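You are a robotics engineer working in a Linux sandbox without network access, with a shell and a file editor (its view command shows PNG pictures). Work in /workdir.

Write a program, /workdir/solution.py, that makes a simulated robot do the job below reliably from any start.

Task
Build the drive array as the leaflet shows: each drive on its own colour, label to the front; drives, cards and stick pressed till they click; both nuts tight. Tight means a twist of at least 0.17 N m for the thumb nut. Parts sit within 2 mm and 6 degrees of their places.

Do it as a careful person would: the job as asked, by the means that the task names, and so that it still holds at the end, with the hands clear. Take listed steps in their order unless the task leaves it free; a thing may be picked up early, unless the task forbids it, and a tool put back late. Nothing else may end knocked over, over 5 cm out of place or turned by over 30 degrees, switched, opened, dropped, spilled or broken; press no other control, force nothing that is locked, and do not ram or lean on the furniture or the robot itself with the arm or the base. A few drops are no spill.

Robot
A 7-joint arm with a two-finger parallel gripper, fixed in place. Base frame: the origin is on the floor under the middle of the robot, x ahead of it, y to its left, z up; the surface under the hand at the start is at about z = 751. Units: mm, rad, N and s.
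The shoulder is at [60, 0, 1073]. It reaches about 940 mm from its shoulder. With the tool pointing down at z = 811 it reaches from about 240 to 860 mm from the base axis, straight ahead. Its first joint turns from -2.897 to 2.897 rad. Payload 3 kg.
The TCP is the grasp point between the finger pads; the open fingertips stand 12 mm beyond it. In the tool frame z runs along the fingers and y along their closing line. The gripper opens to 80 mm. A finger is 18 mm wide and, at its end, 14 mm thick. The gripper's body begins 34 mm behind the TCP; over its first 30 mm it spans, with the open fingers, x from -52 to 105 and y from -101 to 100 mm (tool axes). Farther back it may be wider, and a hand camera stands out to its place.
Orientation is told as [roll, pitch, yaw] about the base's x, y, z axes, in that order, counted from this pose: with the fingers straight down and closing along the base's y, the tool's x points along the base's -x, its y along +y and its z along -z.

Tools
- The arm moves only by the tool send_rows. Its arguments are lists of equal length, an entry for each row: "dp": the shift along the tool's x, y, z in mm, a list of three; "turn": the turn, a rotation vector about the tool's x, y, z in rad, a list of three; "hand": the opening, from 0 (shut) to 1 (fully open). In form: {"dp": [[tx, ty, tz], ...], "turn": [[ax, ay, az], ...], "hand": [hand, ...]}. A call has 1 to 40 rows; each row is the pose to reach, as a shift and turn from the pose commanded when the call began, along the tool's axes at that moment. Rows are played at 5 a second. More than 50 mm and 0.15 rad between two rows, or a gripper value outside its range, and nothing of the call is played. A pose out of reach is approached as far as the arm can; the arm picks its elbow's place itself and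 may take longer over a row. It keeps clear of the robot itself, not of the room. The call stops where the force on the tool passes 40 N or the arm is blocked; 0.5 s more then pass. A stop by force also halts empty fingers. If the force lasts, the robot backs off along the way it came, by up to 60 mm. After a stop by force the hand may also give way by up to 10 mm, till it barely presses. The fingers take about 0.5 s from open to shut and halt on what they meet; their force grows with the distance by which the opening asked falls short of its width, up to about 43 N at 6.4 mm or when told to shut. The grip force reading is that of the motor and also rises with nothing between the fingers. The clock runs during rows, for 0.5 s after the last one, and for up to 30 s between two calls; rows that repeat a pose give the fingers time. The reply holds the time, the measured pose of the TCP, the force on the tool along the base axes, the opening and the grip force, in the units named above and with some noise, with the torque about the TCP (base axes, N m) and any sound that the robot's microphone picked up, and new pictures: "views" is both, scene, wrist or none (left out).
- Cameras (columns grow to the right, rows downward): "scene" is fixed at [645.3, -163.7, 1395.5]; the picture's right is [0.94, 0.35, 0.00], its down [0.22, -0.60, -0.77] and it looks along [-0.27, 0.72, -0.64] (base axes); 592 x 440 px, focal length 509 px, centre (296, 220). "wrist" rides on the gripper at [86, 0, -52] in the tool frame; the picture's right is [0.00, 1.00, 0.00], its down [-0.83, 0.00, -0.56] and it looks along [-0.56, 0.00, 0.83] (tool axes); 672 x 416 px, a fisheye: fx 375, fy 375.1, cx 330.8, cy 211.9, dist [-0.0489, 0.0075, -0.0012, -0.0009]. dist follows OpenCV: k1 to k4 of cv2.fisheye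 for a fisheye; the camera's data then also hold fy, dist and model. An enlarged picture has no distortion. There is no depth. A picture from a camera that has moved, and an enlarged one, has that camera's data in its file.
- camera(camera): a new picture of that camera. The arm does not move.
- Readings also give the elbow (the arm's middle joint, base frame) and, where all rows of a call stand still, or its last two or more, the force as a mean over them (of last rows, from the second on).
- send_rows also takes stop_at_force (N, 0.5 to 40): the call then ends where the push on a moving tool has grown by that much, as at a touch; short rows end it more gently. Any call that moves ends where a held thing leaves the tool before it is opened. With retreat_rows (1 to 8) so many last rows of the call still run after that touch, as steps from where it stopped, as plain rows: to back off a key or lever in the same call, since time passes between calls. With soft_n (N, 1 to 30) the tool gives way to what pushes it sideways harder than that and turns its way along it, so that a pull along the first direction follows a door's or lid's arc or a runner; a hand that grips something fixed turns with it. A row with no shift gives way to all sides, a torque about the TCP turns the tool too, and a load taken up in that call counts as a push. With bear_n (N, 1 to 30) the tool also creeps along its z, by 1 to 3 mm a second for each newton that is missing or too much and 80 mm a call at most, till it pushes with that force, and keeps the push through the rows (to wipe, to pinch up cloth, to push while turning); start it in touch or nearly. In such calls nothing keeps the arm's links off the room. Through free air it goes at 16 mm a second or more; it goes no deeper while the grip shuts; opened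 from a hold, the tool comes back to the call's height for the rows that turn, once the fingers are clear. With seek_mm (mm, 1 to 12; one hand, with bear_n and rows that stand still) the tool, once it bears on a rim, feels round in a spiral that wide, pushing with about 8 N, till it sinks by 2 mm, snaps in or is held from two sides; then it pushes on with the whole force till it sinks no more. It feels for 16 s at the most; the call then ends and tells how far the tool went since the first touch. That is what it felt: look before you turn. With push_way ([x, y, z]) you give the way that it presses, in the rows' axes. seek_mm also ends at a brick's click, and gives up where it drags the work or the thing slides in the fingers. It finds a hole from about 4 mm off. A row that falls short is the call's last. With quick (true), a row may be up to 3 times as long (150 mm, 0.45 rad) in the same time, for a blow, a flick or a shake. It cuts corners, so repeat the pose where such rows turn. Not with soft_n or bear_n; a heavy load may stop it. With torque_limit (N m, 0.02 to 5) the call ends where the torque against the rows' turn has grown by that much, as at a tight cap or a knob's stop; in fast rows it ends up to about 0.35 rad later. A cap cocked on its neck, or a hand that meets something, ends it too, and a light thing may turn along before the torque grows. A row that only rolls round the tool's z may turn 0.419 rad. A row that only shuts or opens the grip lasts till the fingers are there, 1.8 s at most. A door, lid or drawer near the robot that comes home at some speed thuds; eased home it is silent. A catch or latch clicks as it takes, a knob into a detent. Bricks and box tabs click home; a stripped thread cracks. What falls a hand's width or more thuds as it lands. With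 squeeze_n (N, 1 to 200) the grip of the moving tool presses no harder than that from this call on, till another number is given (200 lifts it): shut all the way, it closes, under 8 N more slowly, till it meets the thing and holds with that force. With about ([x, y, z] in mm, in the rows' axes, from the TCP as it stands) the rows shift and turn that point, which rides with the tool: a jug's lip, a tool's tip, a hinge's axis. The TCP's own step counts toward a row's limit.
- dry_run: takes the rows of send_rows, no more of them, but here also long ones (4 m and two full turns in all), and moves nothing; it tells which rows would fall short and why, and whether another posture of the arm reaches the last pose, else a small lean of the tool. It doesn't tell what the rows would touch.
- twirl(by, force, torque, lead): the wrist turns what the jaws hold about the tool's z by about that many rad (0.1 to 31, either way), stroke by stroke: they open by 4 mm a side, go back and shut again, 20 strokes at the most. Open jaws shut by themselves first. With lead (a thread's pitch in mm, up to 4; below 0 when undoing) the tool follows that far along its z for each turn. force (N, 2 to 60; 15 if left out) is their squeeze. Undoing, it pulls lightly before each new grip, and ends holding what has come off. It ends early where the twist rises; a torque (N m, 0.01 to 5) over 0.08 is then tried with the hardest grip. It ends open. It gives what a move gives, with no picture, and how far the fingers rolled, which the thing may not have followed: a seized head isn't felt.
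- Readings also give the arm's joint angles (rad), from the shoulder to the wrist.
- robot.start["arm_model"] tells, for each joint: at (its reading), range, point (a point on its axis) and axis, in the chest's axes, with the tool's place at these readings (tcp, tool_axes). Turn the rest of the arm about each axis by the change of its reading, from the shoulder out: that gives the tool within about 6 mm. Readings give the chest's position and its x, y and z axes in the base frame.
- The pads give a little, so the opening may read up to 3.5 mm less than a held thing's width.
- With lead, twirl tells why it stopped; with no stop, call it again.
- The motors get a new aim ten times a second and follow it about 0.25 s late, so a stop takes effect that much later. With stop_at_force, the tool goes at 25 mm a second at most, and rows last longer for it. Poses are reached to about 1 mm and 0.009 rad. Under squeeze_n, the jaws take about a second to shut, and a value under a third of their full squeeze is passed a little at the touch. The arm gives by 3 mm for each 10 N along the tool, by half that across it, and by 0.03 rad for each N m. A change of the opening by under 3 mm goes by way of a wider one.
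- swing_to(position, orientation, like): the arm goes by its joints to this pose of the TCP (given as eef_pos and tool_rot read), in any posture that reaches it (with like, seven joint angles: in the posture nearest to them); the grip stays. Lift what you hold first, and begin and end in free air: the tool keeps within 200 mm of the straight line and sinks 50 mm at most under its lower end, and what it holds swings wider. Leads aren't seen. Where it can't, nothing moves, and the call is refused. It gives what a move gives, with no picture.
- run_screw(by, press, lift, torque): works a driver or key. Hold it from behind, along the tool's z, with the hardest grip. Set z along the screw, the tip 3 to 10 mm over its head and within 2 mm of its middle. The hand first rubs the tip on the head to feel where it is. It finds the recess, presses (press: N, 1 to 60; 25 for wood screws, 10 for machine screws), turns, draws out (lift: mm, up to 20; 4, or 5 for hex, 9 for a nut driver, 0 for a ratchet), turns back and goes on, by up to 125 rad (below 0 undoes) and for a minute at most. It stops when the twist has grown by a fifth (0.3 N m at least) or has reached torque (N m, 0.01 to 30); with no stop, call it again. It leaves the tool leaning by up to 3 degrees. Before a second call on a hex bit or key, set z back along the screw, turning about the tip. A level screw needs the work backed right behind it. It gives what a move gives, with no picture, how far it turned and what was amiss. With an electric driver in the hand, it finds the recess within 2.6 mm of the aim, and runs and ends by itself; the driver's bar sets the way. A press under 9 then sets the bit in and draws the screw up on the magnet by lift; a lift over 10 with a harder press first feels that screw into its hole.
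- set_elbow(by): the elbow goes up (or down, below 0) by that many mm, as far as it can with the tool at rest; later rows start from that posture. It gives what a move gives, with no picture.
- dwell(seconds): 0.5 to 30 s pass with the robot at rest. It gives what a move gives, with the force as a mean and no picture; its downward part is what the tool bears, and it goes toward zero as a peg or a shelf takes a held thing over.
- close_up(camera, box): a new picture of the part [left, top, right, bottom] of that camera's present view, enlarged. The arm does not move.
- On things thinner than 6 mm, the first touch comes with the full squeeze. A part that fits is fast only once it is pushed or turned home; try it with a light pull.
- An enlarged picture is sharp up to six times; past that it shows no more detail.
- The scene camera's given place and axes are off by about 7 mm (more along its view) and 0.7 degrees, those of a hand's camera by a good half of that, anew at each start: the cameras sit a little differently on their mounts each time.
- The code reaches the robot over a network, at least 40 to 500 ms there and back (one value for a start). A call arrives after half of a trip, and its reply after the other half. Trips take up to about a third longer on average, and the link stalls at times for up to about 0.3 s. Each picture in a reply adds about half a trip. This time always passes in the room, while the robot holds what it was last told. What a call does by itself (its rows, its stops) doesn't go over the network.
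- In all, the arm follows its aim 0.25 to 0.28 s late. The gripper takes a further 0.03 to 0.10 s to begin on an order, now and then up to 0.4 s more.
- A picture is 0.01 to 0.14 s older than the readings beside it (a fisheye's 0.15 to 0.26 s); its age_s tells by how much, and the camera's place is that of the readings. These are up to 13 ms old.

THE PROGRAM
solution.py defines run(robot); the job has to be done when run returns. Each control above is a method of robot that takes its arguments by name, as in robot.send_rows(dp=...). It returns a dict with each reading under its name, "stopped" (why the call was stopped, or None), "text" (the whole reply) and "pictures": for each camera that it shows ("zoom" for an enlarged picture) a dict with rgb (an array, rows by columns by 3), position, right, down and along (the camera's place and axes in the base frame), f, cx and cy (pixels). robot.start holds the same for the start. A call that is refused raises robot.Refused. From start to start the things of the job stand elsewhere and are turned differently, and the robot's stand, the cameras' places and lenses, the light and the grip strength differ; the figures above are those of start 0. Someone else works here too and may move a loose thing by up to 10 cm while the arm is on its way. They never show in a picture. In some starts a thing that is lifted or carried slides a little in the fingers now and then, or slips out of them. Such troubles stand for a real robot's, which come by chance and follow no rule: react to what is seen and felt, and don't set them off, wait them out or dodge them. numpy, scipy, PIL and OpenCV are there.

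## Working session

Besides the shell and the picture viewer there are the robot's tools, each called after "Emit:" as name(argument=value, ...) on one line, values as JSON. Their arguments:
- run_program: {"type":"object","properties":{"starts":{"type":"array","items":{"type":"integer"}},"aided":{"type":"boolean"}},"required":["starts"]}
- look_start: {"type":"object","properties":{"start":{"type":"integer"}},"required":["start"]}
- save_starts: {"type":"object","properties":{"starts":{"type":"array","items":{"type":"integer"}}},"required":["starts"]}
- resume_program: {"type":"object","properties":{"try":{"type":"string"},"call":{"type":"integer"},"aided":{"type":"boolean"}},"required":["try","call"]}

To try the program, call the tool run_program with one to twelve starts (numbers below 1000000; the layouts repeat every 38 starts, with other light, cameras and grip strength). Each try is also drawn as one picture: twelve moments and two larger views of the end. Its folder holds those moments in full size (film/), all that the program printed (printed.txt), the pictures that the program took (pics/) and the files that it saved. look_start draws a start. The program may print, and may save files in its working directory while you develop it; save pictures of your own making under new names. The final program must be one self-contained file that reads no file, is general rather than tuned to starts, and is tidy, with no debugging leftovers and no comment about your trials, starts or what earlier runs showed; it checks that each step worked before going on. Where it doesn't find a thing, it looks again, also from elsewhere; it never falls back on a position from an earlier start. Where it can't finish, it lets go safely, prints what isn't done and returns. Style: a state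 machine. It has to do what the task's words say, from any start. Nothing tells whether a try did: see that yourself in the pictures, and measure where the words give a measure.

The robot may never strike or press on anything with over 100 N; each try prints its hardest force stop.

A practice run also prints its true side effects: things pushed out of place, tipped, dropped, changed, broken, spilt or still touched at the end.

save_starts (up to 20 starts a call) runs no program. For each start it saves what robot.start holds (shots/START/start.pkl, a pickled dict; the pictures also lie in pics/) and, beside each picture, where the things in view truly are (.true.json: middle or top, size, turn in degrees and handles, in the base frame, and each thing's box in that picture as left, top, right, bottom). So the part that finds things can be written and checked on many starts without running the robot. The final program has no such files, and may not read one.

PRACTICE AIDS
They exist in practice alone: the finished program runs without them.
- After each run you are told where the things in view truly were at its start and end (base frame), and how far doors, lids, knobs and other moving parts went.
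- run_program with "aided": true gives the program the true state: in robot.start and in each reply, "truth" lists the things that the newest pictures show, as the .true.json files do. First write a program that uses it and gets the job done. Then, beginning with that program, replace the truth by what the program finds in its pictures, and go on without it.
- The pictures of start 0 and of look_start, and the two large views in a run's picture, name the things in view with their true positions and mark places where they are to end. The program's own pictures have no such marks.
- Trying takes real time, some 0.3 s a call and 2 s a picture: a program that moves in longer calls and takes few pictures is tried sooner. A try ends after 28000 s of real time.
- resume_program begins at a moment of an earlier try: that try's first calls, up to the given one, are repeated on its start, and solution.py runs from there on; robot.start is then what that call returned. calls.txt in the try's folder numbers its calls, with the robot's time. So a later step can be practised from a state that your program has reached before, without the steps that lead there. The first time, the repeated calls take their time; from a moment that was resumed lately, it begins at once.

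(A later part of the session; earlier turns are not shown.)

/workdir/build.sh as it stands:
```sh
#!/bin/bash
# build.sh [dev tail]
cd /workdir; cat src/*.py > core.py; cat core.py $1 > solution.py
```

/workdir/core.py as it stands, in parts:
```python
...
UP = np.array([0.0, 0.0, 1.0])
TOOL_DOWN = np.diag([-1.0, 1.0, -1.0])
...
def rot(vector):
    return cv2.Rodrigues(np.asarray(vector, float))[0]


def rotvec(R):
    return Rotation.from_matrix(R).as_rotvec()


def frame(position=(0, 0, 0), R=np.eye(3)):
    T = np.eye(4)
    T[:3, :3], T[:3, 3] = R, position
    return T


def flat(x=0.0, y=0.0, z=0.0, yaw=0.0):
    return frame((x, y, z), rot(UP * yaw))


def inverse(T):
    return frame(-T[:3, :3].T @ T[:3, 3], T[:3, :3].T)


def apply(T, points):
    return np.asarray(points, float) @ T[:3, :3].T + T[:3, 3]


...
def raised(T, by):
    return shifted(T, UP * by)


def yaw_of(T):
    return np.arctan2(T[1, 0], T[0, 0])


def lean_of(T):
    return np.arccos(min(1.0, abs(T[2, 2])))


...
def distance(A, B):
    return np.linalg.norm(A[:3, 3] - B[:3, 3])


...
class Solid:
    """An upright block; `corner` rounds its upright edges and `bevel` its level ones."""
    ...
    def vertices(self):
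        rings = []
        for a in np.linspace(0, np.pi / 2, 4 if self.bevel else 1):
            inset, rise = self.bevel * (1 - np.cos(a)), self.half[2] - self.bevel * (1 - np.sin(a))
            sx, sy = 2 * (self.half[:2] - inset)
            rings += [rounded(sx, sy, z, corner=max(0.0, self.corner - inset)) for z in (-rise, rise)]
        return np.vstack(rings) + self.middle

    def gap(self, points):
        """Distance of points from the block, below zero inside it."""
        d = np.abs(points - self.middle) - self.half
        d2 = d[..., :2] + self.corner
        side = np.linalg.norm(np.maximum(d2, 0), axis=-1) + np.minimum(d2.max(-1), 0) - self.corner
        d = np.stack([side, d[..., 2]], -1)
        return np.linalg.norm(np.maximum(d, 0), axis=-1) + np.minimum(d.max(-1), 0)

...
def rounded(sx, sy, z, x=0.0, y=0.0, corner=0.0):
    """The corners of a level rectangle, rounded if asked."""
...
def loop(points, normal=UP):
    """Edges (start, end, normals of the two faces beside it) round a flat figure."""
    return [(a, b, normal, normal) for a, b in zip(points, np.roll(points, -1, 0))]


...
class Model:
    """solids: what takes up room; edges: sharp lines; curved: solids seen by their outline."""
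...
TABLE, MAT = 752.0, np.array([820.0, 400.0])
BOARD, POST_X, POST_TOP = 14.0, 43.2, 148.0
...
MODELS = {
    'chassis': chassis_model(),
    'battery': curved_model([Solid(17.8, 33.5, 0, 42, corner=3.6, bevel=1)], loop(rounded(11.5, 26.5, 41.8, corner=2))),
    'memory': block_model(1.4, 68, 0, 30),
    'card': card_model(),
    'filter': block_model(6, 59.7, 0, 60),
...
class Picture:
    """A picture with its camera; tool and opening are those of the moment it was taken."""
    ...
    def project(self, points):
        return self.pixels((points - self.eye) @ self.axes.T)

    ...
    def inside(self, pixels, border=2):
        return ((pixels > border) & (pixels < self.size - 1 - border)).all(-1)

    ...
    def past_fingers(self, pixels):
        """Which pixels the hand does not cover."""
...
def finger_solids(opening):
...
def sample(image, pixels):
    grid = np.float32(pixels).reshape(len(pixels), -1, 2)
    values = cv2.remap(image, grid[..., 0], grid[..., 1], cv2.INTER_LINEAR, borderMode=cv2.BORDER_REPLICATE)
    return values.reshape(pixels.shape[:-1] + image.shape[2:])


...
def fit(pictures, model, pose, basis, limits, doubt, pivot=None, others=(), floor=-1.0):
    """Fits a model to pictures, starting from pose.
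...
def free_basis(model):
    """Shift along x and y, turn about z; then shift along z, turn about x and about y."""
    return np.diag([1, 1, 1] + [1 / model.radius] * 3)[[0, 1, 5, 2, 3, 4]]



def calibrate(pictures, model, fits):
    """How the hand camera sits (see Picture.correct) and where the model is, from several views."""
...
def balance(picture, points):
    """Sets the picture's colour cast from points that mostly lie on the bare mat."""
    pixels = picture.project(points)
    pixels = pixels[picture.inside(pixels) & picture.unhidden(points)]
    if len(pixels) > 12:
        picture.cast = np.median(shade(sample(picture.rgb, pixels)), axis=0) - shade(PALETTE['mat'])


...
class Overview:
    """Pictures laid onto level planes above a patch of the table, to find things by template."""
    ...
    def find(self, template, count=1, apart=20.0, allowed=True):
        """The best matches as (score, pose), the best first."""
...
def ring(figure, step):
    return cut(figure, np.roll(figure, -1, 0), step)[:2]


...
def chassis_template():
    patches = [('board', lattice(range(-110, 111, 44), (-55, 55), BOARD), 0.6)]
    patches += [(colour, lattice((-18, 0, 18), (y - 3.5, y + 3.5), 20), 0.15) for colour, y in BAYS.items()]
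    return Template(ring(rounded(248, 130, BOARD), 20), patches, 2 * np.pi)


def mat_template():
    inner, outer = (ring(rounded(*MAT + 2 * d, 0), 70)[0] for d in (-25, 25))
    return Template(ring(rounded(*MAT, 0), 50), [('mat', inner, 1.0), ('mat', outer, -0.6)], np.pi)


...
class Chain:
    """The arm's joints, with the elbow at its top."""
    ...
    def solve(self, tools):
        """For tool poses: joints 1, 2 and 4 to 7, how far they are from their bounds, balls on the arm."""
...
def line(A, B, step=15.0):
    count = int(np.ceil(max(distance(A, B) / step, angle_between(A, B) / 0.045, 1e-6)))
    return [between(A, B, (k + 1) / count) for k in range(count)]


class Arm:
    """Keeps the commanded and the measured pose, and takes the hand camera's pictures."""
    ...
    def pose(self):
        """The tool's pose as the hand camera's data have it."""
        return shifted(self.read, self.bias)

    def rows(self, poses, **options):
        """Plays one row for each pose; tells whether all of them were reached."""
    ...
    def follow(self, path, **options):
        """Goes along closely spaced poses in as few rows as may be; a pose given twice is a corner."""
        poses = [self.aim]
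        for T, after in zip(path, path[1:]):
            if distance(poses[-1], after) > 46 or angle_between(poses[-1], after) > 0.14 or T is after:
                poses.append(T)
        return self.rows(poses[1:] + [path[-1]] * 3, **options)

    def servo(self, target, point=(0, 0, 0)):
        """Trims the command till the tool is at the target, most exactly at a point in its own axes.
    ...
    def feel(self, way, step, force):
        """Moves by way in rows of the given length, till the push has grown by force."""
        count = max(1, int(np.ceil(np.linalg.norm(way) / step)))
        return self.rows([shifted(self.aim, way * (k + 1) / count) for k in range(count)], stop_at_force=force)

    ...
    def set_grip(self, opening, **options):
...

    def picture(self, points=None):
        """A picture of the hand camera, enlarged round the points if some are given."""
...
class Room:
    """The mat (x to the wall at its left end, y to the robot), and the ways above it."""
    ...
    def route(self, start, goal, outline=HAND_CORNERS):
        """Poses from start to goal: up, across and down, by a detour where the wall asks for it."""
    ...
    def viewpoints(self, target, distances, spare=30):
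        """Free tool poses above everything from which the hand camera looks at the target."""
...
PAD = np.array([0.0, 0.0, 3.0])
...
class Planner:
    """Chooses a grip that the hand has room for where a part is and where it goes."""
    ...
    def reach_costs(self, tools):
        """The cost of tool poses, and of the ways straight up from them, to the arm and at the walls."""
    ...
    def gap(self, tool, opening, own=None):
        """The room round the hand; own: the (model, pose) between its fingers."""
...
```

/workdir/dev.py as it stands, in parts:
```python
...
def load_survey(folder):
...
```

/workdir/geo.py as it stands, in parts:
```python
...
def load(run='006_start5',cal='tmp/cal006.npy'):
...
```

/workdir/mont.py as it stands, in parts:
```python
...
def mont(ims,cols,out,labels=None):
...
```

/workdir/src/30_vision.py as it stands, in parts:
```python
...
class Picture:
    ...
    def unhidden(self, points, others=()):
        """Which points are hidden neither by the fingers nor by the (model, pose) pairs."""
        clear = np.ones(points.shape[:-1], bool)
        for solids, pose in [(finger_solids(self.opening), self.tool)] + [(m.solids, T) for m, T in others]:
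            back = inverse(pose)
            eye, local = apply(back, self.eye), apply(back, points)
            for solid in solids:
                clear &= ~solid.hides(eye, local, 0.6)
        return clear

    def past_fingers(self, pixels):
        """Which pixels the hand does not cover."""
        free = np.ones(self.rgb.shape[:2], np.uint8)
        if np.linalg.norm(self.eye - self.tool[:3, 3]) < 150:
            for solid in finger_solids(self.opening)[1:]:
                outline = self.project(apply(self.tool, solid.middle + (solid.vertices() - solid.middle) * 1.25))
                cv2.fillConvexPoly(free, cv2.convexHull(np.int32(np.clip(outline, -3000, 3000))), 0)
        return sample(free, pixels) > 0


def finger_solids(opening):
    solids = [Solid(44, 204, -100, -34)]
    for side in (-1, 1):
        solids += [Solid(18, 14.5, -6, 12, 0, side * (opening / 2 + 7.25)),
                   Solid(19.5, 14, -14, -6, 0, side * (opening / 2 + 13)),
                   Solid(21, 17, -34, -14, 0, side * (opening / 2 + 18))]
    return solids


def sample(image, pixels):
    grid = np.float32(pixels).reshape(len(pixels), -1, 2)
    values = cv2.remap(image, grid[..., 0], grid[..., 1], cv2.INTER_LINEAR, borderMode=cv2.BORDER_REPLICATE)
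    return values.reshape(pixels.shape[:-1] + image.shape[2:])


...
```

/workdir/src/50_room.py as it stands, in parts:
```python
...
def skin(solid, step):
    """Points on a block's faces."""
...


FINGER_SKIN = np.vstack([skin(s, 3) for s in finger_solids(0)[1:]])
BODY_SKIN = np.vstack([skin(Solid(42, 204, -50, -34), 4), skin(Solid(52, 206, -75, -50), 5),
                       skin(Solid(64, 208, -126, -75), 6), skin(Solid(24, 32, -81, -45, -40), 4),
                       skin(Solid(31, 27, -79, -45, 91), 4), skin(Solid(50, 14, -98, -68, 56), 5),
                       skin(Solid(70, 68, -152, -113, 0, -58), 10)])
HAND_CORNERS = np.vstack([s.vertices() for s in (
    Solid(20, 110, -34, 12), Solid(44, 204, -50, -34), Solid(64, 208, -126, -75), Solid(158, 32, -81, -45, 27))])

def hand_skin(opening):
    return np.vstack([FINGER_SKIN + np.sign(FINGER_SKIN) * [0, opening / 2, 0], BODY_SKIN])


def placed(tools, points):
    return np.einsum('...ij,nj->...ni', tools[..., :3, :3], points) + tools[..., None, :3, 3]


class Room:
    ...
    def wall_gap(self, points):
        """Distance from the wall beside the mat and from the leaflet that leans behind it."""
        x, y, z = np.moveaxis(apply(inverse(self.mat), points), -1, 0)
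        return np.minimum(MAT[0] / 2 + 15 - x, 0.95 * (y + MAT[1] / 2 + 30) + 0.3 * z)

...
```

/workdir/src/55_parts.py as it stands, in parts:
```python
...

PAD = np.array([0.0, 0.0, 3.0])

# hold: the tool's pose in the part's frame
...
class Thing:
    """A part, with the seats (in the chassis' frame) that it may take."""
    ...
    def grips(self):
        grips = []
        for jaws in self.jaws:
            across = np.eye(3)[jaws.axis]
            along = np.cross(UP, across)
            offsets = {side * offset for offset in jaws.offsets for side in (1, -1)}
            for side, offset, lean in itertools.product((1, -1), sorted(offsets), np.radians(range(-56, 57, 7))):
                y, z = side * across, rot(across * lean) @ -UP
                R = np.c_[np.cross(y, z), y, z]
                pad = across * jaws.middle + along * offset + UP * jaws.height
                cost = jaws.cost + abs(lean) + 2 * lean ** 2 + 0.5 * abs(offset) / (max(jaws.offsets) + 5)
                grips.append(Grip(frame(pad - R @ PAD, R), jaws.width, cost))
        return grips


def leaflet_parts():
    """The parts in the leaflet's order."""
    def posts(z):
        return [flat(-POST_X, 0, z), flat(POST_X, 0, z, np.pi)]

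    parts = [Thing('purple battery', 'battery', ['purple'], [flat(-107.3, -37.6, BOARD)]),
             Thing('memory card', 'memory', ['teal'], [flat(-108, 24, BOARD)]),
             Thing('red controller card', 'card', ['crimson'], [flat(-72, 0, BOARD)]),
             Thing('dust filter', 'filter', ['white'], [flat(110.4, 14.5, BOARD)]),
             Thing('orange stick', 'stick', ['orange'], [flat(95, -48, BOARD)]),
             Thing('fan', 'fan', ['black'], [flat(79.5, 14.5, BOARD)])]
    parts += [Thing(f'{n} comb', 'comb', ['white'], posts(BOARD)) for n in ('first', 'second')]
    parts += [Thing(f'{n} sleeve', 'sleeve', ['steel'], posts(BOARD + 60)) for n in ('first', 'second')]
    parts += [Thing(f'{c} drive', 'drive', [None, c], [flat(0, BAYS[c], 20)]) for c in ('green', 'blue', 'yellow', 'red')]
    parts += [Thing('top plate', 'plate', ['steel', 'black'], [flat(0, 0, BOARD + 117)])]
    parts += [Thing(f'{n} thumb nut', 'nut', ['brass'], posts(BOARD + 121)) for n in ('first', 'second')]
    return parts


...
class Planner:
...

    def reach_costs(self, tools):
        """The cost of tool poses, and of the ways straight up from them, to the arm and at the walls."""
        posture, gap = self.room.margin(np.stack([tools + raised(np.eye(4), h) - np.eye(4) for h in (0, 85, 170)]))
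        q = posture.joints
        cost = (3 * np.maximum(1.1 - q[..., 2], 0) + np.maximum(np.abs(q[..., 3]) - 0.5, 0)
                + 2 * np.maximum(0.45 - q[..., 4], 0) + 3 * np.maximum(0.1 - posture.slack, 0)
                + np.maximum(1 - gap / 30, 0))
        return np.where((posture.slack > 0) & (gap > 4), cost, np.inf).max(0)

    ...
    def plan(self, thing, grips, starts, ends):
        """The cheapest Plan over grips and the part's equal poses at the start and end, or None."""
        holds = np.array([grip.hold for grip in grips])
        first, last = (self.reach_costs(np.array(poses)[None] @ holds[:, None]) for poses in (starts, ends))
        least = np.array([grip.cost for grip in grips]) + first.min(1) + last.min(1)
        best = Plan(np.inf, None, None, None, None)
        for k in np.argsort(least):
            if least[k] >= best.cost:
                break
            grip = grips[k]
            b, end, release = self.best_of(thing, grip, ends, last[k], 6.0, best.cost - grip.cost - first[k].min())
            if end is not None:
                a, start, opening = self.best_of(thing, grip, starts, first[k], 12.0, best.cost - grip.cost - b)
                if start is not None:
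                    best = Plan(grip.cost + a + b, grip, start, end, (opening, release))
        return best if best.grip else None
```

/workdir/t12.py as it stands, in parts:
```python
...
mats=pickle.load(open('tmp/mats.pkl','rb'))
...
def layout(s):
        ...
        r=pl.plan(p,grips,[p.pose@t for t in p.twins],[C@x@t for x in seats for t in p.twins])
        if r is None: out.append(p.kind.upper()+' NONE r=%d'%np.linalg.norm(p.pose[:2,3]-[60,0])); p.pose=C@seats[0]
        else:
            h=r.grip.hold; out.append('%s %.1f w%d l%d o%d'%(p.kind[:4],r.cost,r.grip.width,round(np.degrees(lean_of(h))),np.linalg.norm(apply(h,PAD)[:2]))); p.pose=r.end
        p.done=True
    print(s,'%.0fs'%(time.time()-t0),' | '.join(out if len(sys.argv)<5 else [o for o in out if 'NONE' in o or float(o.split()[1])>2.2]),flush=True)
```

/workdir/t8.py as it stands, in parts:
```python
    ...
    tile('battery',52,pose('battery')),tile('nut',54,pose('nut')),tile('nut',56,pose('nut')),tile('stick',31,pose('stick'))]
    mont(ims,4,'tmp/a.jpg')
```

```bash
cd /workdir && python3 - <<'E'
s=open('src/50_room.py').read()
s=s.replace("FINGER_SKIN = np.vstack([skin(s, 3) for s in finger_solids(0)[1:]])","FINGER_SKIN = np.vstack([skin(s, 3) for s in finger_solids(0)[4:]])")
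s=s.replace("    return np.vstack([FINGER_SKIN + np.sign(FINGER_SKIN) * [0, opening / 2, 0], BODY_SKIN])","    finger = FINGER_SKIN + [0, opening / 2, 0]\n    return np.vstack([finger, finger * [1, -1, 1], BODY_SKIN])")
open('src/50_room.py','w').write(s)
s=open('src/55_parts.py').read()
s=s.replace("""[Thing('purple battery', 'battery', ['purple'], [flat(-107.3, -37.6, BOARD)]),
             Thing('memory card', 'memory', ['teal'], [flat(-108, 24, BOARD)]),""","""[Thing('memory card', 'memory', ['teal'], [flat(-108, 24, BOARD)]),
             Thing('purple battery', 'battery', ['purple'], [flat(-107.3, -37.6, BOARD)]),""")
open('src/55_parts.py','w').write(s)
E
./build.sh; python3 t12.py 0 5 2; python3 mont.py 003 1 0 >/dev/null; grep -l memory -r runs/*/printed.txt shots/*/pics/*.true.json | head -3; ls runs/003_start0/pics | head -30
```

```text
0 9s memo 1.2 w68 l7 o0 | batt 0.2 w17 l7 o0 | card 0.6 w1 l7 o36 | filt 0.2 w59 l0 o0 | stic 0.5 w8 l7 o0 | fan 0.6 w59 l7 o0 | COMB NONE r=609 | COMB NONE r=776 | slee 0.4 w15 l14 o0 | slee 0.0 w15 l0 o0 | driv 1.1 w69 l0 o6 | driv 0.0 w69 l0 o0 | driv 1.1 w69 l0 o6 | driv 0.0 w69 l0 o0 | plat 0.2 w14 l7 o0 | nut 0.4 w24 l0 o0 | nut 0.5 w24 l0 o0
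5 8s MEMORY NONE r=577 | batt 1.5 w17 l28 o0 | card 0.8 w1 l7 o36 | filt 2.0 w59 l7 o0 | stic 1.2 w8 l7 o0 | fan 1.4 w59 l7 o0 | COMB NONE r=592 | COMB NONE r=670 | SLEEVE NONE r=608 | slee 0.3 w15 l7 o0 | driv 1.1 w69 l0 o6 | driv 0.0 w69 l0 o0 | driv 1.1 w69 l0 o6 | driv 0.0 w69 l0 o0 | plat 0.6 w14 l7 o0 | nut 0.5 w24 l0 o0 | nut 0.9 w24 l0 o0
2 21s memo 1.2 w68 l0 o0 | BATTERY NONE r=471 | card 0.6 w1 l7 o36 | filt 0.0 w59 l0 o0 | stic 0.2 w18 l0 o0 | fan 0.4 w59 l7 o0 | COMB NONE r=788 | COMB NONE r=575 | slee 0.4 w15 l14 o0 | SLEEVE NONE r=853 | driv 1.1 w69 l0 o6 | driv 0.0 w69 l0 o0 | driv 1.1 w69 l0 o6 | driv 0.0 w69 l0 o0 | plat 0.2 w14 l7 o0 | nut 0.8 w24 l0 o0 | NUT NONE r=729
shots/3/pics/000_scene.true.json
shots/3/pics/000_wrist.true.json
shots/6/pics/000_scene.true.json
000_scene.json
000_scene.png
000_wrist.json
000_wrist.png
001_zoom.json
001_zoom.png
002_zoom.json
002_zoom.png
003_zoom.json
003_zoom.png
004_zoom.json
004_zoom.png
005_zoom.json
005_zoom.png
006_zoom.json
006_zoom.png
007_zoom.json
007_zoom.png
008_zoom.json
008_zoom.png
009_zoom.json
009_zoom.png
010_zoom.json
010_zoom.png
```

```bash
cd /workdir && grep -h -o '"name": "[^"]*\(memory\|stick\)[^}]*' shots/3/pics/000_scene.true.json; cat > devlib.py <<'E'

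import pickle, time
np.set_printoptions(precision=2, suppress=True, linewidth=200)
LOG=open('log.txt','w')
def log(*a): print(*a,file=LOG,flush=True)
def quick_cal(robot):
    arm=Arm(robot)
    P=[Picture(robot.start['pictures'][c],arm.pose) for c in ('scene','wrist')]
    C=max((Overview([p],flat(450,0,TABLE),(900,1500),5).find(chassis_template(),1)[0] for p in P),key=lambda f:f[0])[1]
    for p in P: balance(p,apply(C,ring(rounded(310,190,0),10)[0]))
    arm.cast=P[1].cast
    M=Overview(P,flat(*C[:3,3]),(1300,1300),10).find(mat_template(),1)[0][1]
    room=Room(arm.chain,M); model=MODELS['chassis']
    pics=[];fits=[]
    for k,roll in enumerate(np.linspace(1.5,-3.0,6)):
        tools,joints=room.viewpoints(apply(C,UP*20),(270,310,350))
        lean=np.arccos(-tools[:,2,2])
        cost=np.abs(joints[:,5]-roll)+np.abs(lean-0.6*(k%2))*2+0.3*np.abs(joints[:,3])+(tools[:,2,3]-TABLE)/500
        T=tools[cost.argmin()]; arm.follow(room.route(arm.aim,T)); e=[arm.pose[:3,3]-T[:3,3]]
        for j in range(3): arm.rows([T]); e.append(arm.pose[:3,3]-T[:3,3])
        log('settle',*e)
        p=arm.picture(apply(C,rounded(260,140,20)))
        if k==0: C=Overview([p],C,(340,340),3).find(chassis_template(),1)[0][1]
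        f=fit([p],model,C,free_basis(model),[12,12,8],[4,4,4,4,2,2],pivot=UP*20)
        if k==0: C=flat(*f.pose[:2,3],TABLE,yaw_of(f.pose))
        pics.append(p); fits.append(f)
    arm.mount,C,res=calibrate(pics,model,fits); log('CAL',arm.mount,C[:3,3],np.degrees(rotvec(C[:3,:3])),res,'bias',arm.bias)
    return arm,room,C
E
cat > tail.py <<'E'
def run(robot):
    arm,room,C=quick_cal(robot); model=MODELS['chassis']
    def go(T): arm.follow(room.route(arm.aim,T))
    def recheck():
        f=fit([arm.picture(apply(C,rounded(260,140,20)))],model,C,free_basis(model)[:3],[3,3,3],[2,2,2]); d=inverse(C)@f.pose
        log('   chassis moved',d[:2,3],np.degrees(yaw_of(d)),f.quality); return f.pose
    def probe(R,starts,tag):
        for d,x0,y0 in starts:
            T=C@frame((POST_X+3+x0,y0,POST_TOP-d+12),R)
            go(T); arm.servo(T); a=arm.aim
            arm.feel(-C[:3,0]*11,0.3,1.5)
            p=(inverse(C)@arm.pose)[:3,3]
            log(tag,'depth %.1f'%(POST_TOP-p[2]+12),'extent %.2f'%(p[0]-POST_X-3),'y %.1f'%p[1],'F',C[:3,:3].T@arm.force,arm.stopped and arm.stopped[:60])
            arm.follow(line(arm.aim,a))
    arm.set_grip(0); log('opening',arm.opening)
    R=rot(UP*np.pi/2)@TOOL_DOWN
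    if room.chain.solve(C@frame((60,0,200),R)).slack<0.3: R=rot(UP*np.pi)@R
    probe(R,[(d,min(31,20+.37*d),0) for d in (4,8,12,16,20,26,33,41)],'Y'); C=recheck()
    R=TOOL_DOWN
    probe(rot(UP*np.pi)@R,[(6,15,7),(30,16,16),(50,28,60),(60,31,60),(75,34,60),(100,38,60),(50,28,0),(62,58,0)],'-X'); C=recheck()
    go(raised(arm.aim,120))
E
./build.sh "devlib.py tail.py"
```

```text
"name": "teal memory module", "centre": [583.0, 407.0, 773.0], "size": [4.0, 68.0, 30.0], "yaw": -44.0, "tilt": 0, "foot_top_z": [758.0, 788.0], "box": [391, 349, 435, 362]
```

Emit:
run_program(starts=[0])

```text
start 0: the program ran to its end; ended at 265 s after 134 calls; force stops 1, the hardest at 52 N; side effects: none; picture: runs/011_start0/film.png
truly, at the start (base frame, mm): array chassis middle [462.0, 450.0, 826.0], turned 50.0 degrees; guide comb middle [57.0, 611.0, 782.0], turned -148.0 degrees; long sleeve middle [323.0, 765.0, 780.0], turned -59.0 degrees; guide comb middle [412.0, 690.0, 782.0], turned 44.0 degrees; long sleeve middle [253.0, 652.0, 780.0], turned 103.0 degrees; top plate middle [201.0, 512.0, 762.0], turned -53.0 degrees; black fan middle [405.0, 227.0, 782.0], turned -41.0 degrees; white dust filter middle [679.0, 310.0, 788.0], turned -45.0 degrees; purple cache battery middle [502.0, 266.0, 773.0], turned 16.0 degrees; red array drive middle [353.0, 607.0, 813.0], turned -61.0 degrees; yellow array drive middle [301.0, 578.0, 813.0], turned -61.0 degrees; green array drive middle [380.0, 621.0, 813.0], turned -61.0 degrees; blue array drive middle [327.0, 593.0, 813.0], turned -61.0 degrees; thumb nut middle [480.0, 194.0, 762.0], turned -153.0 degrees; thumb nut middle [305.0, 375.0, 762.0], turned 141.0 degrees; red controller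 card middle [597.0, 357.0, 790.0], turned -45.0 degrees
truly, at the end (base frame, mm): array chassis middle [462.0, 450.0, 826.0], turned 50.0 degrees; guide comb middle [57.0, 611.0, 782.0], turned -148.0 degrees; long sleeve middle [323.0, 765.0, 780.0], turned -59.0 degrees; guide comb middle [412.0, 690.0, 782.0], turned 44.0 degrees; long sleeve middle [253.0, 652.0, 780.0], turned 103.0 degrees; top plate middle [201.0, 512.0, 762.0], turned -53.0 degrees; black fan middle [405.0, 227.0, 782.0], turned -41.0 degrees; white dust filter middle [679.0, 310.0, 788.0], turned -45.0 degrees; purple cache battery middle [502.0, 266.0, 773.0], turned 16.0 degrees; red array drive middle [353.0, 607.0, 813.0], turned -61.0 degrees; yellow array drive middle [301.0, 578.0, 813.0], turned -61.0 degrees; green array drive middle [380.0, 622.0, 813.0], turned -61.0 degrees; blue array drive middle [327.0, 593.0, 813.0], turned -61.0 degrees; thumb nut middle [480.0, 194.0, 762.0], turned -153.0 degrees; thumb nut middle [305.0, 375.0, 762.0], turned 141.0 degrees; red controller card middle [597.0, 357.0, 790.0], turned -45.0 degrees
```

```bash
cd /workdir && cat $(ls -d runs/*|tail -1)/log.txt
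```

```text
settle [ 1.49  1.37 -0.06] [1.49 1.37 0.04] [1.49 1.37 0.04] [1.49 1.37 0.04]
settle [-0.73  0.52 -0.03] [-0.83  0.52 -0.03] [-0.83  0.52 -0.03] [-0.83  0.52 -0.03]
settle [-0.47 -0.55  0.11] [-0.47 -0.45  0.01] [-0.47 -0.45  0.11] [-0.47 -0.45  0.01]
settle [-0.04 -0.45  0.32] [ 0.06 -0.45  0.42] [ 0.06 -0.45  0.42] [ 0.06 -0.45  0.42]
settle [ 0.23 -0.83  0.45] [ 0.23 -0.83  0.45] [ 0.23 -0.83  0.45] [ 0.23 -0.83  0.45]
settle [-2.28 -1.19 -1.85] [-2.28 -1.09 -1.95] [-2.28 -1.09 -1.85] [-2.28 -1.09 -1.85]
CAL [-7.4   2.08  3.38 -4.78  1.99 12.92] [461.23 450.11 751.88] [-0.03  0.09 49.8 ] 0.10855630085942547 bias [-0.43  0.01 -0.03]
opening 0.1
Y depth 3.8 extent 13.29 y -0.2 F [ 0.44 -0.68 -0.3 ] stopped in row 32: the force on the tool changed by as much 
Y depth 7.3 extent 13.36 y -0.3 F [-0.01 -0.14 -1.1 ] stopped in row 33: the force on the tool changed by as much 
Y depth 12.1 extent 13.63 y 0.3 F [ 0.38  0.32 -0.1 ] stopped in row 37: the force on the tool changed by as much 
Y depth 15.7 extent 15.62 y 0.3 F [ 0.2   0.69 -0.3 ] None
Y depth 19.5 extent 16.78 y -0.4 F [-0.15 -0.13  0.6 ] None
Y depth 27.1 extent 19.60 y 0.1 F [ 0.55 -0.19 -0.6 ] stopped in row 37: the force on the tool changed by as much 
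Y depth 32.4 extent 22.56 y -0.3 F [-0.63  0.12  0.6 ] stopped in row 26: the force on the tool changed by as much 
Y depth 41.5 extent 24.09 y -0.8 F [-0.18 -0.41  0.6 ] stopped in row 28: the force on the tool changed by as much 
   chassis moved [-0.37  0.35] 0.029429983876697135 0.9669548861956675
-X depth 6.4 extent 9.36 y 7.0 F [ 0.04  0.42 -0.4 ] stopped in row 24: the force on the tool changed by as much 
-X depth 30.4 extent 10.23 y 16.0 F [0.38 0.32 0.9 ] stopped in row 25: the force on the tool changed by as much 
-X depth 50.0 extent 18.03 y 60.9 F [-0.07 -0.85  0.4 ] stopped in row 35: the force on the tool changed by as much 
-X depth 59.7 extent 19.91 y 61.1 F [-0.56  0.05  0.3 ] None
-X depth 75.1 extent 23.90 y 59.4 F [ 0.59  0.23 -0.9 ] None
-X depth 83.7 extent 35.94 y 59.7 F [ 0.   -0.78  0.5 ] stopped in row 29: the force on the tool changed by as much 
-X depth 50.3 extent 17.81 y -1.3 F [ 0.28  0.76 -0.2 ] stopped in row 34: the force on the tool changed by as much 
-X depth 62.3 extent 52.33 y -0.3 F [-0.27  0.16  0.2 ] stopped in row 21: the force on the tool changed by as much 
   chassis moved [ 0.07 -0.5 ] 0.03798548793333989 0.9540492467991791
```

```bash
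cd /workdir && python3 - <<'E'
s=open('src/30_vision.py').read()
a=s.index("def finger_solids"); b=s.index("def sample")
s=s[:a]+'''def finger_solids(opening, sides=(-1, 1)):
    """From the pad up: width, inner and outer face, and the span along the tool's z."""
    steps = [(18.4, 0, 13.8, -6, 12), (19, 3, 17, -10, -6), (20, 6, 19.8, -15, -10),
             (20.5, 8, 23, -21, -15), (21, 9, 25.5, -34, -21)]
    return [Solid(width, outer - inner, z0, z1, 0, side * (opening + inner + outer) / 2)
            for side in sides for width, inner, outer, z0, z1 in steps]


'''+s[b:]
s=s.replace("finger_solids(self.opening)[1:]","finger_solids(self.opening)").replace("[(finger_solids(self.opening), self.tool)] + [(m.solids, T) for m, T in others]","hand + [(m.solids, T) for m, T in others]")
s=s.replace("        clear = np.ones(points.shape[:-1], bool)\n","        clear = np.ones(points.shape[:-1], bool)\n        hand = [(finger_solids(self.opening) + [Solid(44, 204, -100, -34)], self.tool)]\n")
open('src/30_vision.py','w').write(s)
s=open('src/50_room.py').read()
s=s.replace("finger_solids(0)[4:]","finger_solids(0, [1])")
s=s.replace("""skin(Solid(42, 204, -50, -34), 4), skin(Solid(52, 206, -75, -50), 5),
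                       skin(Solid(64, 208, -126, -75), 6), skin(Solid(24, 32, -81, -45, -40), 4),""","""skin(Solid(39, 202, -46, -34), 4), skin(Solid(48, 204, -64, -46), 4),
                       skin(Solid(56, 206, -80, -64), 5), skin(Solid(64, 208, -126, -80), 6),
                       skin(Solid(25, 32, -81, -45, -40), 4),""")
open('src/50_room.py','w').write(s)
E
./build.sh; time python3 t12.py 0 5 2
```

```text
0 9s memo 1.1 w68 l7 o0 | batt 0.2 w17 l7 o0 | card 0.6 w1 l7 o36 | filt 0.2 w59 l0 o0 | stic 0.3 w8 l7 o0 | fan 0.6 w59 l7 o0 | COMB NONE r=609 | COMB NONE r=776 | slee 0.4 w15 l14 o0 | slee 0.0 w15 l0 o0 | driv 1.0 w69 l0 o6 | driv 0.0 w69 l0 o0 | driv 1.0 w69 l0 o6 | driv 0.0 w69 l0 o0 | plat 0.2 w14 l7 o0 | nut 0.4 w24 l0 o0 | nut 0.5 w24 l0 o0
5 10s MEMORY NONE r=577 | batt 1.5 w17 l28 o0 | card 0.8 w1 l7 o36 | filt 2.0 w59 l7 o0 | stic 1.0 w8 l7 o0 | fan 1.4 w59 l7 o0 | COMB NONE r=592 | COMB NONE r=670 | SLEEVE NONE r=608 | slee 0.3 w15 l7 o0 | driv 1.0 w69 l0 o6 | driv 0.0 w69 l0 o0 | driv 1.0 w69 l0 o6 | driv 0.0 w69 l0 o0 | plat 0.6 w14 l7 o0 | nut 0.5 w24 l0 o0 | nut 0.9 w24 l0 o0
2 21s memo 1.1 w68 l7 o0 | BATTERY NONE r=471 | card 0.6 w1 l7 o36 | filt 0.0 w59 l0 o0 | stic 0.2 w18 l0 o0 | fan 0.4 w59 l7 o0 | COMB NONE r=788 | COMB NONE r=575 | slee 0.4 w15 l14 o0 | SLEEVE NONE r=853 | driv 1.0 w69 l0 o6 | driv 0.0 w69 l0 o0 | driv 1.0 w69 l0 o6 | driv 0.0 w69 l0 o0 | plat 0.2 w14 l7 o0 | nut 0.8 w24 l0 o0 | NUT NONE r=729
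real	0m40.733s
user	0m40.654s
sys	0m0.132s
```

```bash
cd /workdir && cat > t13.py <<'E'
from t12 import *
def why(s,name):
    C,parts=layout(s); room=Room(Chain(pickle.load(open(f'shots/{s}/start.pkl','rb'))),mats[s])
    for p in parts:
        seats=[x for x in p.seats if not any(q.done and q.kind==p.kind and distance(q.pose,C@x)<1 for q in parts)]
        if p.name==name: break
        p.pose=C@seats[0]; p.done=True
    pl=Planner(room,[(MODELS['chassis'],C)]+[(q.model,q.pose) for q in parts if q is not p])
    print(s,name,'at',apply(inverse(C),p.pose[:3,3]),'mat',apply(inverse(mats[s]),p.pose[:3,3]))
    for tag,poses in (('pick',[p.pose@t for t in p.twins]),('place',[C@x@t for x in seats for t in p.twins])):
        R=[]
        for g in p.grips:
            for T in poses[::1+len(poses)//8]:
                tool=T@g.hold; R.append((pl.gap(tool,g.width+4,(p.model,T)),pl.reach_costs(tool[None])[0],g.width,np.degrees(lean_of(g.hold)),*apply(g.hold,PAD)))
        R=np.array(R); R=R[np.argsort(-R[:,0]+np.isinf(R[:,1])*0.01)]; print(tag,'reachable',np.isfinite(R[:,1]).sum(),'of',len(R)); print(R[:3]); print(R[np.isfinite(R[:,1])][:3])
if __name__=='__main__':
    for a in sys.argv[1:]: why(int(a.split(':')[0]),a.split(':')[1])
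E
python3 t13.py "0:first comb" "0:second comb" "5:memory card" "2:purple battery" "2:second thumb nut"
```

```text
0 first comb at [-139.18  414.45    0.  ] mat [328.61 123.86   0.  ]
pick reachable 27 of 170
[[28.    0.37 20.    0.    2.3  24.   51.  ]
 [28.     inf 20.    0.    2.3  24.   51.  ]
 [28.     inf 20.    0.    2.3  42.   51.  ]]
[[28.    0.37 20.    0.    2.3  24.   51.  ]
 [25.35  0.16 20.    7.    2.3  24.   51.  ]
 [25.35  0.74 20.    7.    2.3  42.   51.  ]]
place reachable 279 of 340
[[ 8.    0.21 20.   35.    2.3  42.   51.  ]
 [ 8.    0.11 20.   28.    2.3  42.   51.  ]
 [ 8.    0.3  20.   42.    2.3  42.   51.  ]]
[[ 8.    0.21 20.   35.    2.3  42.   51.  ]
 [ 8.    0.11 20.   28.    2.3  42.   51.  ]
 [ 8.    0.3  20.   42.    2.3  42.   51.  ]]
0 second comb at [154.   192.33   0.  ] mat [ 132.9  -187.56    0.  ]
pick reachable 0 of 170
[[  8.    inf  20.   28.    2.3 -24.   51. ]
 [  8.    inf  20.   35.    2.3 -24.   51. ]
 [  8.    inf  20.   21.    2.3 -42.   51. ]]
[]
place reachable 141 of 170
[[ 8.    0.37 20.   49.    2.3  42.   51.  ]
 [ 8.    0.3  20.   42.    2.3  42.   51.  ]
 [ 8.    0.21 20.   35.    2.3  42.   51.  ]]
[[ 8.    0.37 20.   49.    2.3  42.   51.  ]
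 [ 8.    0.3  20.   42.    2.3  42.   51.  ]
 [ 8.    0.21 20.   35.    2.3  42.   51.  ]]
5 memory card at [  37.01 -217.22    6.  ] mat [-290.11 -154.07    6.  ]
pick reachable 92 of 544
[[  8.  inf   4.  56.   0. -24.  22.]
 [  8.  inf  68.   7.   0.   0.  22.]
 [  8.  inf   4.  49.   0.  24.  22.]]
[[  0.13   1.41   4.    21.     0.   -24.    22.  ]
 [  0.13   1.41   4.    21.     0.    24.    22.  ]
 [ -0.68   0.73   4.    14.     0.   -24.    22.  ]]
place reachable 404 of 544
[[  7.9    0.81   4.     0.     0.    24.    22.  ]
 [  7.9    0.81   4.     0.     0.   -24.    22.  ]
 [  7.9    0.81   4.     0.     0.   -24.    22.  ]]
[[  7.9    0.81   4.     0.     0.    24.    22.  ]
 [  7.9    0.81   4.     0.     0.   -24.    22.  ]
 [  7.9    0.81   4.     0.     0.   -24.    22.  ]]
2 purple battery at [  11.58 -147.82    0.  ] mat [-81.  86.   0.]
pick reachable 182 of 272
[[ 8.    0.   33.5  21.    0.    0.   33.  ]
 [ 8.    0.14 17.8  28.    0.    0.   33.  ]
 [ 8.    0.3  17.8   0.    0.    0.   33.  ]]
[[ 8.    0.   33.5  21.    0.    0.   33.  ]
 [ 8.    0.14 17.8  28.    0.    0.   33.  ]
 [ 8.    0.3  17.8   0.    0.    0.   33.  ]]
place reachable 176 of 272
[[ 0.21  0.   33.5   7.    0.    0.   33.  ]
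 [ 0.21  0.   33.5   7.    0.    0.   33.  ]
 [-0.09  0.   33.5   0.    0.    0.   33.  ]]
[[ 0.21  0.   33.5   7.    0.    0.   33.  ]
 [ 0.21  0.   33.5   7.    0.    0.   33.  ]
 [-0.09  0.   33.5   0.    0.    0.   33.  ]]
2 second thumb nut at [-21.9  108.63   0.  ] mat [ -52. -171.    0.]
pick reachable 24 of 204
[[ 7.5    inf 24.    0.    0.    0.   15.  ]
 [ 7.5    inf 24.    0.    0.    0.   15.  ]
 [ 6.45   inf 24.    7.    0.    0.   15.  ]]
[[-4.55  0.09 24.   14.    0.    0.   15.  ]
 [-4.55  0.09 24.   14.    0.    0.   15.  ]
 [-4.56  0.55 24.    7.    0.    0.   15.  ]]
place reachable 132 of 204
[[ 6.  0. 24.  0.  0.  0. 15.]
 [ 6.  0. 24.  0.  0.  0. 15.]
 [ 6.  0. 24.  0.  0.  0. 15.]]
[[ 6.  0. 24.  0.  0.  0. 15.]
 [ 6.  0. 24.  0.  0.  0. 15.]
 [ 6.  0. 24.  0.  0.  0. 15.]]
```

```bash
cd /workdir && cat > t14.py <<'E'
from dev import *
ims=[]
for s in (0,2,14):
    L=load_survey(f'runs/010_start{s}'); P=L['survey']
    M=Overview(P,L['mat'],(940,520),4).find(mat_template(),1)[0][1]
    m=Model([Solid(*MAT,-1,0)],loop(rounded(*MAT,0)),step=15)
    f=fit(P,m,M,free_basis(m)[:3],[5,5,3],[3,3,3],floor=-5); M=f.pose; print(s,M[:3,3],np.degrees(yaw_of(M)),f.quality)
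    pickle.dump(M,open(f'tmp/mat{s}.pkl','wb'))
    # leaflet: rectangle, bottom edge on the table
    best=[]
    for y0 in range(-290,-215,3):
      for lean in range(15,50,3):
        R=rot([np.radians(lean),0,0]); x,h=np.meshgrid(np.arange(-260,200,3.),np.arange(5,150,3.))
        W=apply(M@frame((0,y0,0),R),np.stack([x,0*x,h],-1)); V=[];K=[]
        for p in P:
            u=p.project(W); k=p.inside(u)&p.past_fingers(np.float32(u)); v=sample(p.tone,u).mean(-1); V.append(v-cv2.blur(v,(9,9))); K.append(k)
        V=np.array(V)*K; n=np.sum(K,0); best.append((((V.sum(0)**2-(V**2).sum(0))).sum()/((V**2).sum(0)*np.maximum(n-1,0)+1e-6).sum(),y0,lean))
    best.sort(reverse=True); print(best[:4]); _,y0,lean=best[0]
    x,h=np.meshgrid(np.arange(400,-500,-1.),np.arange(400,-60,-1.)); W=apply(M@frame((0,y0,0),rot([np.radians(lean),0,0])),np.stack([x,0*x,h],-1))
    p=Picture(L['scene']); im=sample(p.rgb,p.project(W))[...,::-1].copy()
    for k in range(0,900,100): cv2.line(im,(k,0),(k,460),(0,0,255),1)
    for k in range(0,460,100): cv2.line(im,(0,k),(900,k),(0,0,255),1)
    ims.append(im)
    if s==2:
        x,y=np.meshgrid(np.arange(480,300,-.4),np.arange(-100,100,.4)); 
        for p in (P[4],): im=sample(p.rgb,p.project(apply(M,np.stack([x,y,0*x],-1))))[...,::-1].copy(); [cv2.line(im,(k,0),(k,30),(0,0,255),1) for k in range(0,450,25)]; extra=im
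mont(ims+[extra],2,'tmp/a.jpg')
E
python3 t14.py
```

```text
0 [387.43 475.49 752.  ] 135.1648489377248 0.4886308484369931
[(np.float64(0.8379298822016211), -278, 24), (np.float64(0.835373092339661), -275, 27), (np.float64(0.8089761822325515), -269, 33), (np.float64(0.8088454626543996), -278, 21)]
2 [611.35 161.34 752.  ] 90.07700628096836 0.586761234517454
[(np.float64(0.5739512695483937), -248, 33), (np.float64(0.5728747077606468), -251, 30), (np.float64(0.5703061686132234), -242, 36), (np.float64(0.5676461709250084), -239, 39)]
14 [549.68 212.39 752.  ] 90.0717085675427 0.5123999956778845
[(np.float64(0.7674269549525464), -239, 30), (np.float64(0.7634685310180409), -236, 33), (np.float64(0.7557071113593476), -242, 27), (np.float64(0.7518867657896463), -233, 36)]
```

View /workdir/tmp/a.jpg

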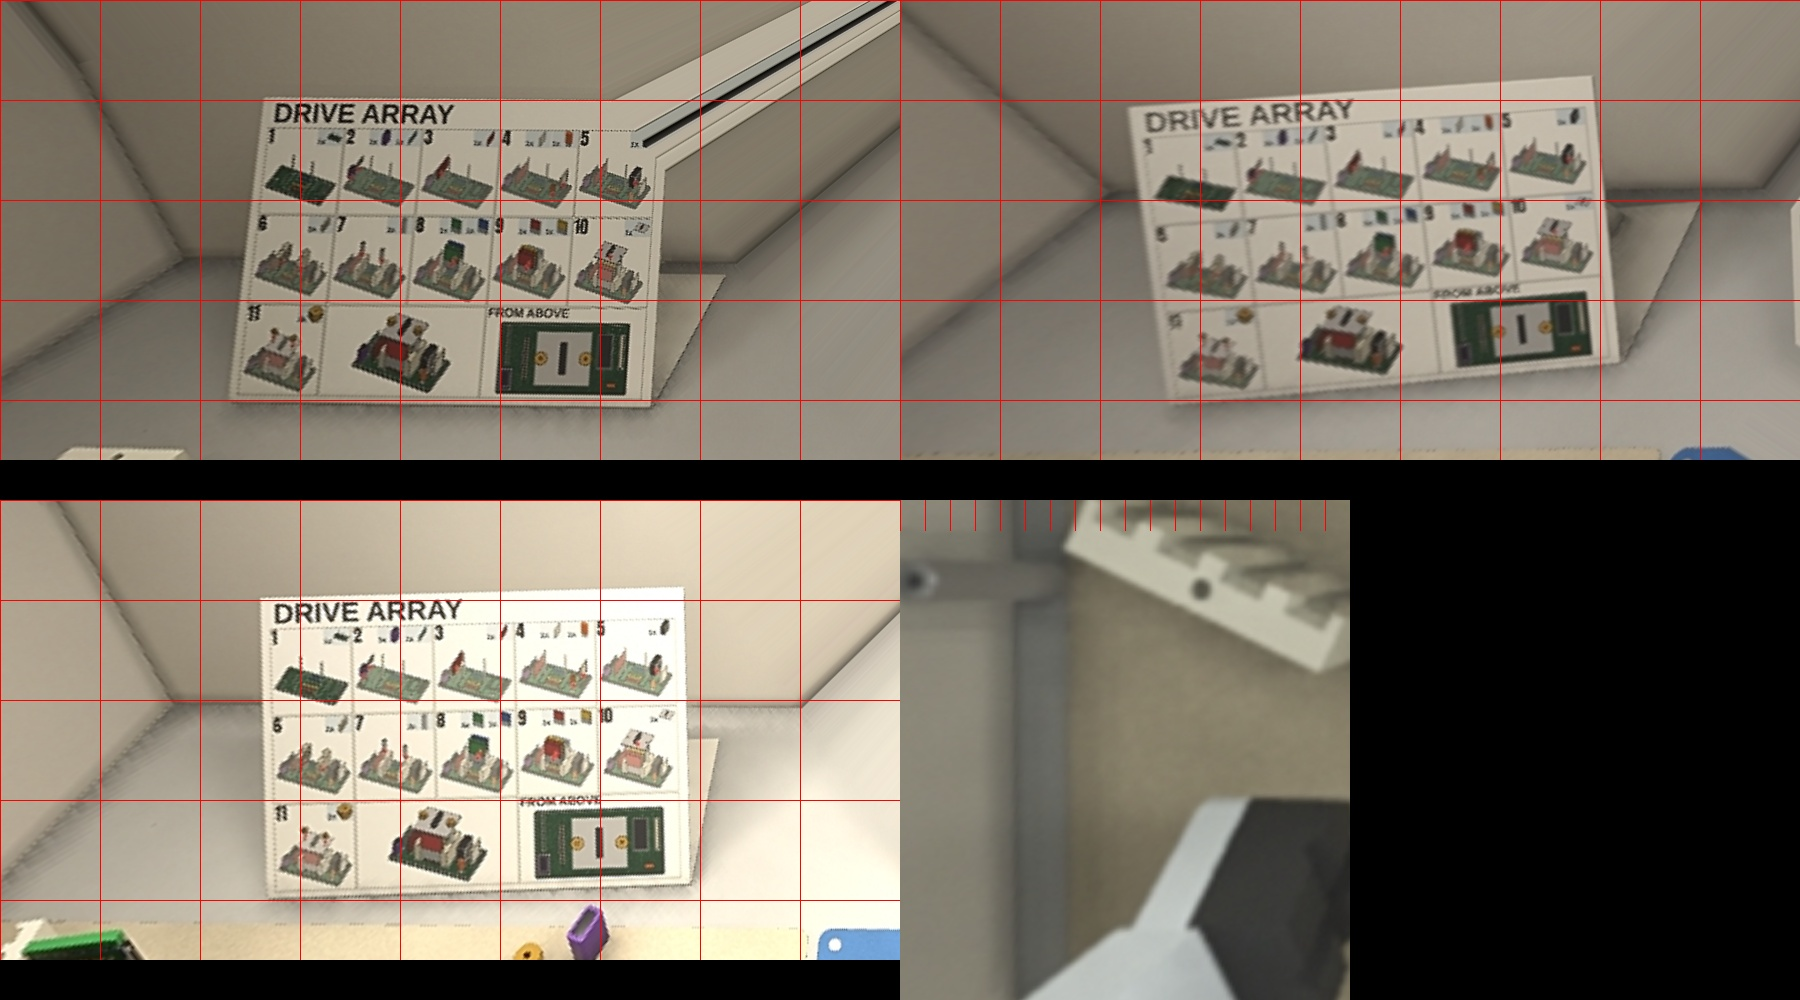

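```bash
cd /workdir && python3 - <<'E'
s=open('src/50_room.py').read()
s=s.replace("        return np.minimum(MAT[0] / 2 + 15 - x, 0.95 * (y + MAT[1] / 2 + 30) + 0.3 * z)","""        leaflet = np.maximum(0.875 * (y + MAT[1] / 2 + 28) + 0.485 * z, np.maximum(z - 265, x - 230))
        return np.minimum(MAT[0] / 2 + 21 - x, leaflet)""")
s=s.replace("""HAND_CORNERS = np.vstack([s.vertices() for s in (
    Solid(20, 110, -34, 12), Solid(44, 204, -50, -34), Solid(64, 208, -126, -75), Solid(158, 32, -81, -45, 27))])""","""BODY_CORNERS = np.vstack([s.vertices() for s in BODY])""")
a=s.index("BODY_SKIN = "); b=s.index("BODY_CORNERS = ")
s=s[:a]+"""BODY = [Solid(39, 202, -46, -34), Solid(48, 204, -64, -46), Solid(56, 206, -80, -64), Solid(64, 208, -126, -80),
        Solid(25, 32, -81, -45, -40), Solid(31, 27, -79, -45, 91), Solid(50, 14, -98, -68, 56),
        Solid(70, 68, -152, -113, 0, -58)]
BODY_SKIN = np.vstack([skin(s, 4 if s.middle[2] > -70 else 6) for s in BODY])
"""+s[b:]
s=s.replace("def placed(","""def hand_corners(opening=80.0):
    return np.vstack([BODY_CORNERS, Solid(18.6, opening + 28, -6, 12).vertices()])


HAND_CORNERS = hand_corners()


def placed(""")
open('src/50_room.py','w').write(s)
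s=open('src/55_parts.py').read()
s=s.replace("""            for side, offset, lean in itertools.product((1, -1), sorted(offsets), np.radians(range(-56, 57, 7))):
""","""            for side, offset, lean, rise in itertools.product((1, -1), sorted(offsets), LEANS, RISES):
""").replace("UP * jaws.height\n","UP * (jaws.height + rise)\n").replace("/ (max(jaws.offsets) + 5)","/ (max(jaws.offsets) + 5) + rise ** 2 / 50")
s=s.replace("PAD = np.array([0.0, 0.0, 3.0])","PAD = np.array([0.0, 0.0, 3.0])\nLEANS, RISES = np.radians([0, 7, -7, 14, -14, 21, -21, 28, -28, 36, -36, 45, -45, 55, -55]), (0, 3.5, 7)")
s=s.replace("def reach_costs(self, tools):","def reach_costs(self, tools, width):").replace("for h in (0, 85, 170)]))","for h in (0, 85, 170)]),\n                                        hand_corners(width + 12))")
s=s.replace("""        first, last = (self.reach_costs(np.array(poses)[None] @ holds[:, None]) for poses in (starts, ends))
""","""        widths = np.array([grip.width for grip in grips])
        first, last = np.zeros((len(grips), len(starts))), np.zeros((len(grips), len(ends)))
        for width in set(widths):
            for costs, poses in ((first, starts), (last, ends)):
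                costs[widths == width] = self.reach_costs(np.array(poses) @ holds[widths == width, None], width)
""")
open('src/55_parts.py','w').write(s)
s=open('t12.py').read()
s=s.replace("""        if r is None: out.append(p.kind.upper()+' NONE r=%d'%np.linalg.norm(p.pose[:2,3]-[60,0])); p.pose=C@seats[0]""","""        if r is None:
            spot=[flat(60+480*np.cos(yaw_of(mats[s])-np.pi/2),480*np.sin(yaw_of(mats[s])-np.pi/2),950,a) for a in np.arange(8)*np.pi/4]
            a=pl.plan(p,p.grips,[p.pose@t for t in p.twins],spot); b=pl.plan(p,grips,spot,[C@x@t for x in seats for t in p.twins])
            out.append(p.kind.upper()+(' regrasp' if a and b else ' NONE-pick' if b else ' NONE-place')+' r=%d'%np.linalg.norm(p.pose[:2,3]-[60,0])); p.pose=C@seats[0]""").replace("if 'NONE' in o or","if 'r=' in o or").replace("o%d'%(","o%d z%d'%(").replace("np.linalg.norm(apply(h,PAD)[:2])))","np.linalg.norm(apply(h,PAD)[:2]),p.model.height-apply(h,PAD)[2]))")
open('t12.py','w').write(s)
E
./build.sh; export OMP_NUM_THREADS=1 OPENBLAS_NUM_THREADS=1; (python3 t12.py $(seq 0 18) > tmp/p1.txt &  python3 t12.py $(seq 19 37) > tmp/p2.txt; wait); cat tmp/p1.txt tmp/p2.txt
```

```text
Still running in the background as job /tmp/bash_jobs.1000/c051b4dfef48 (pid 2416).
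```

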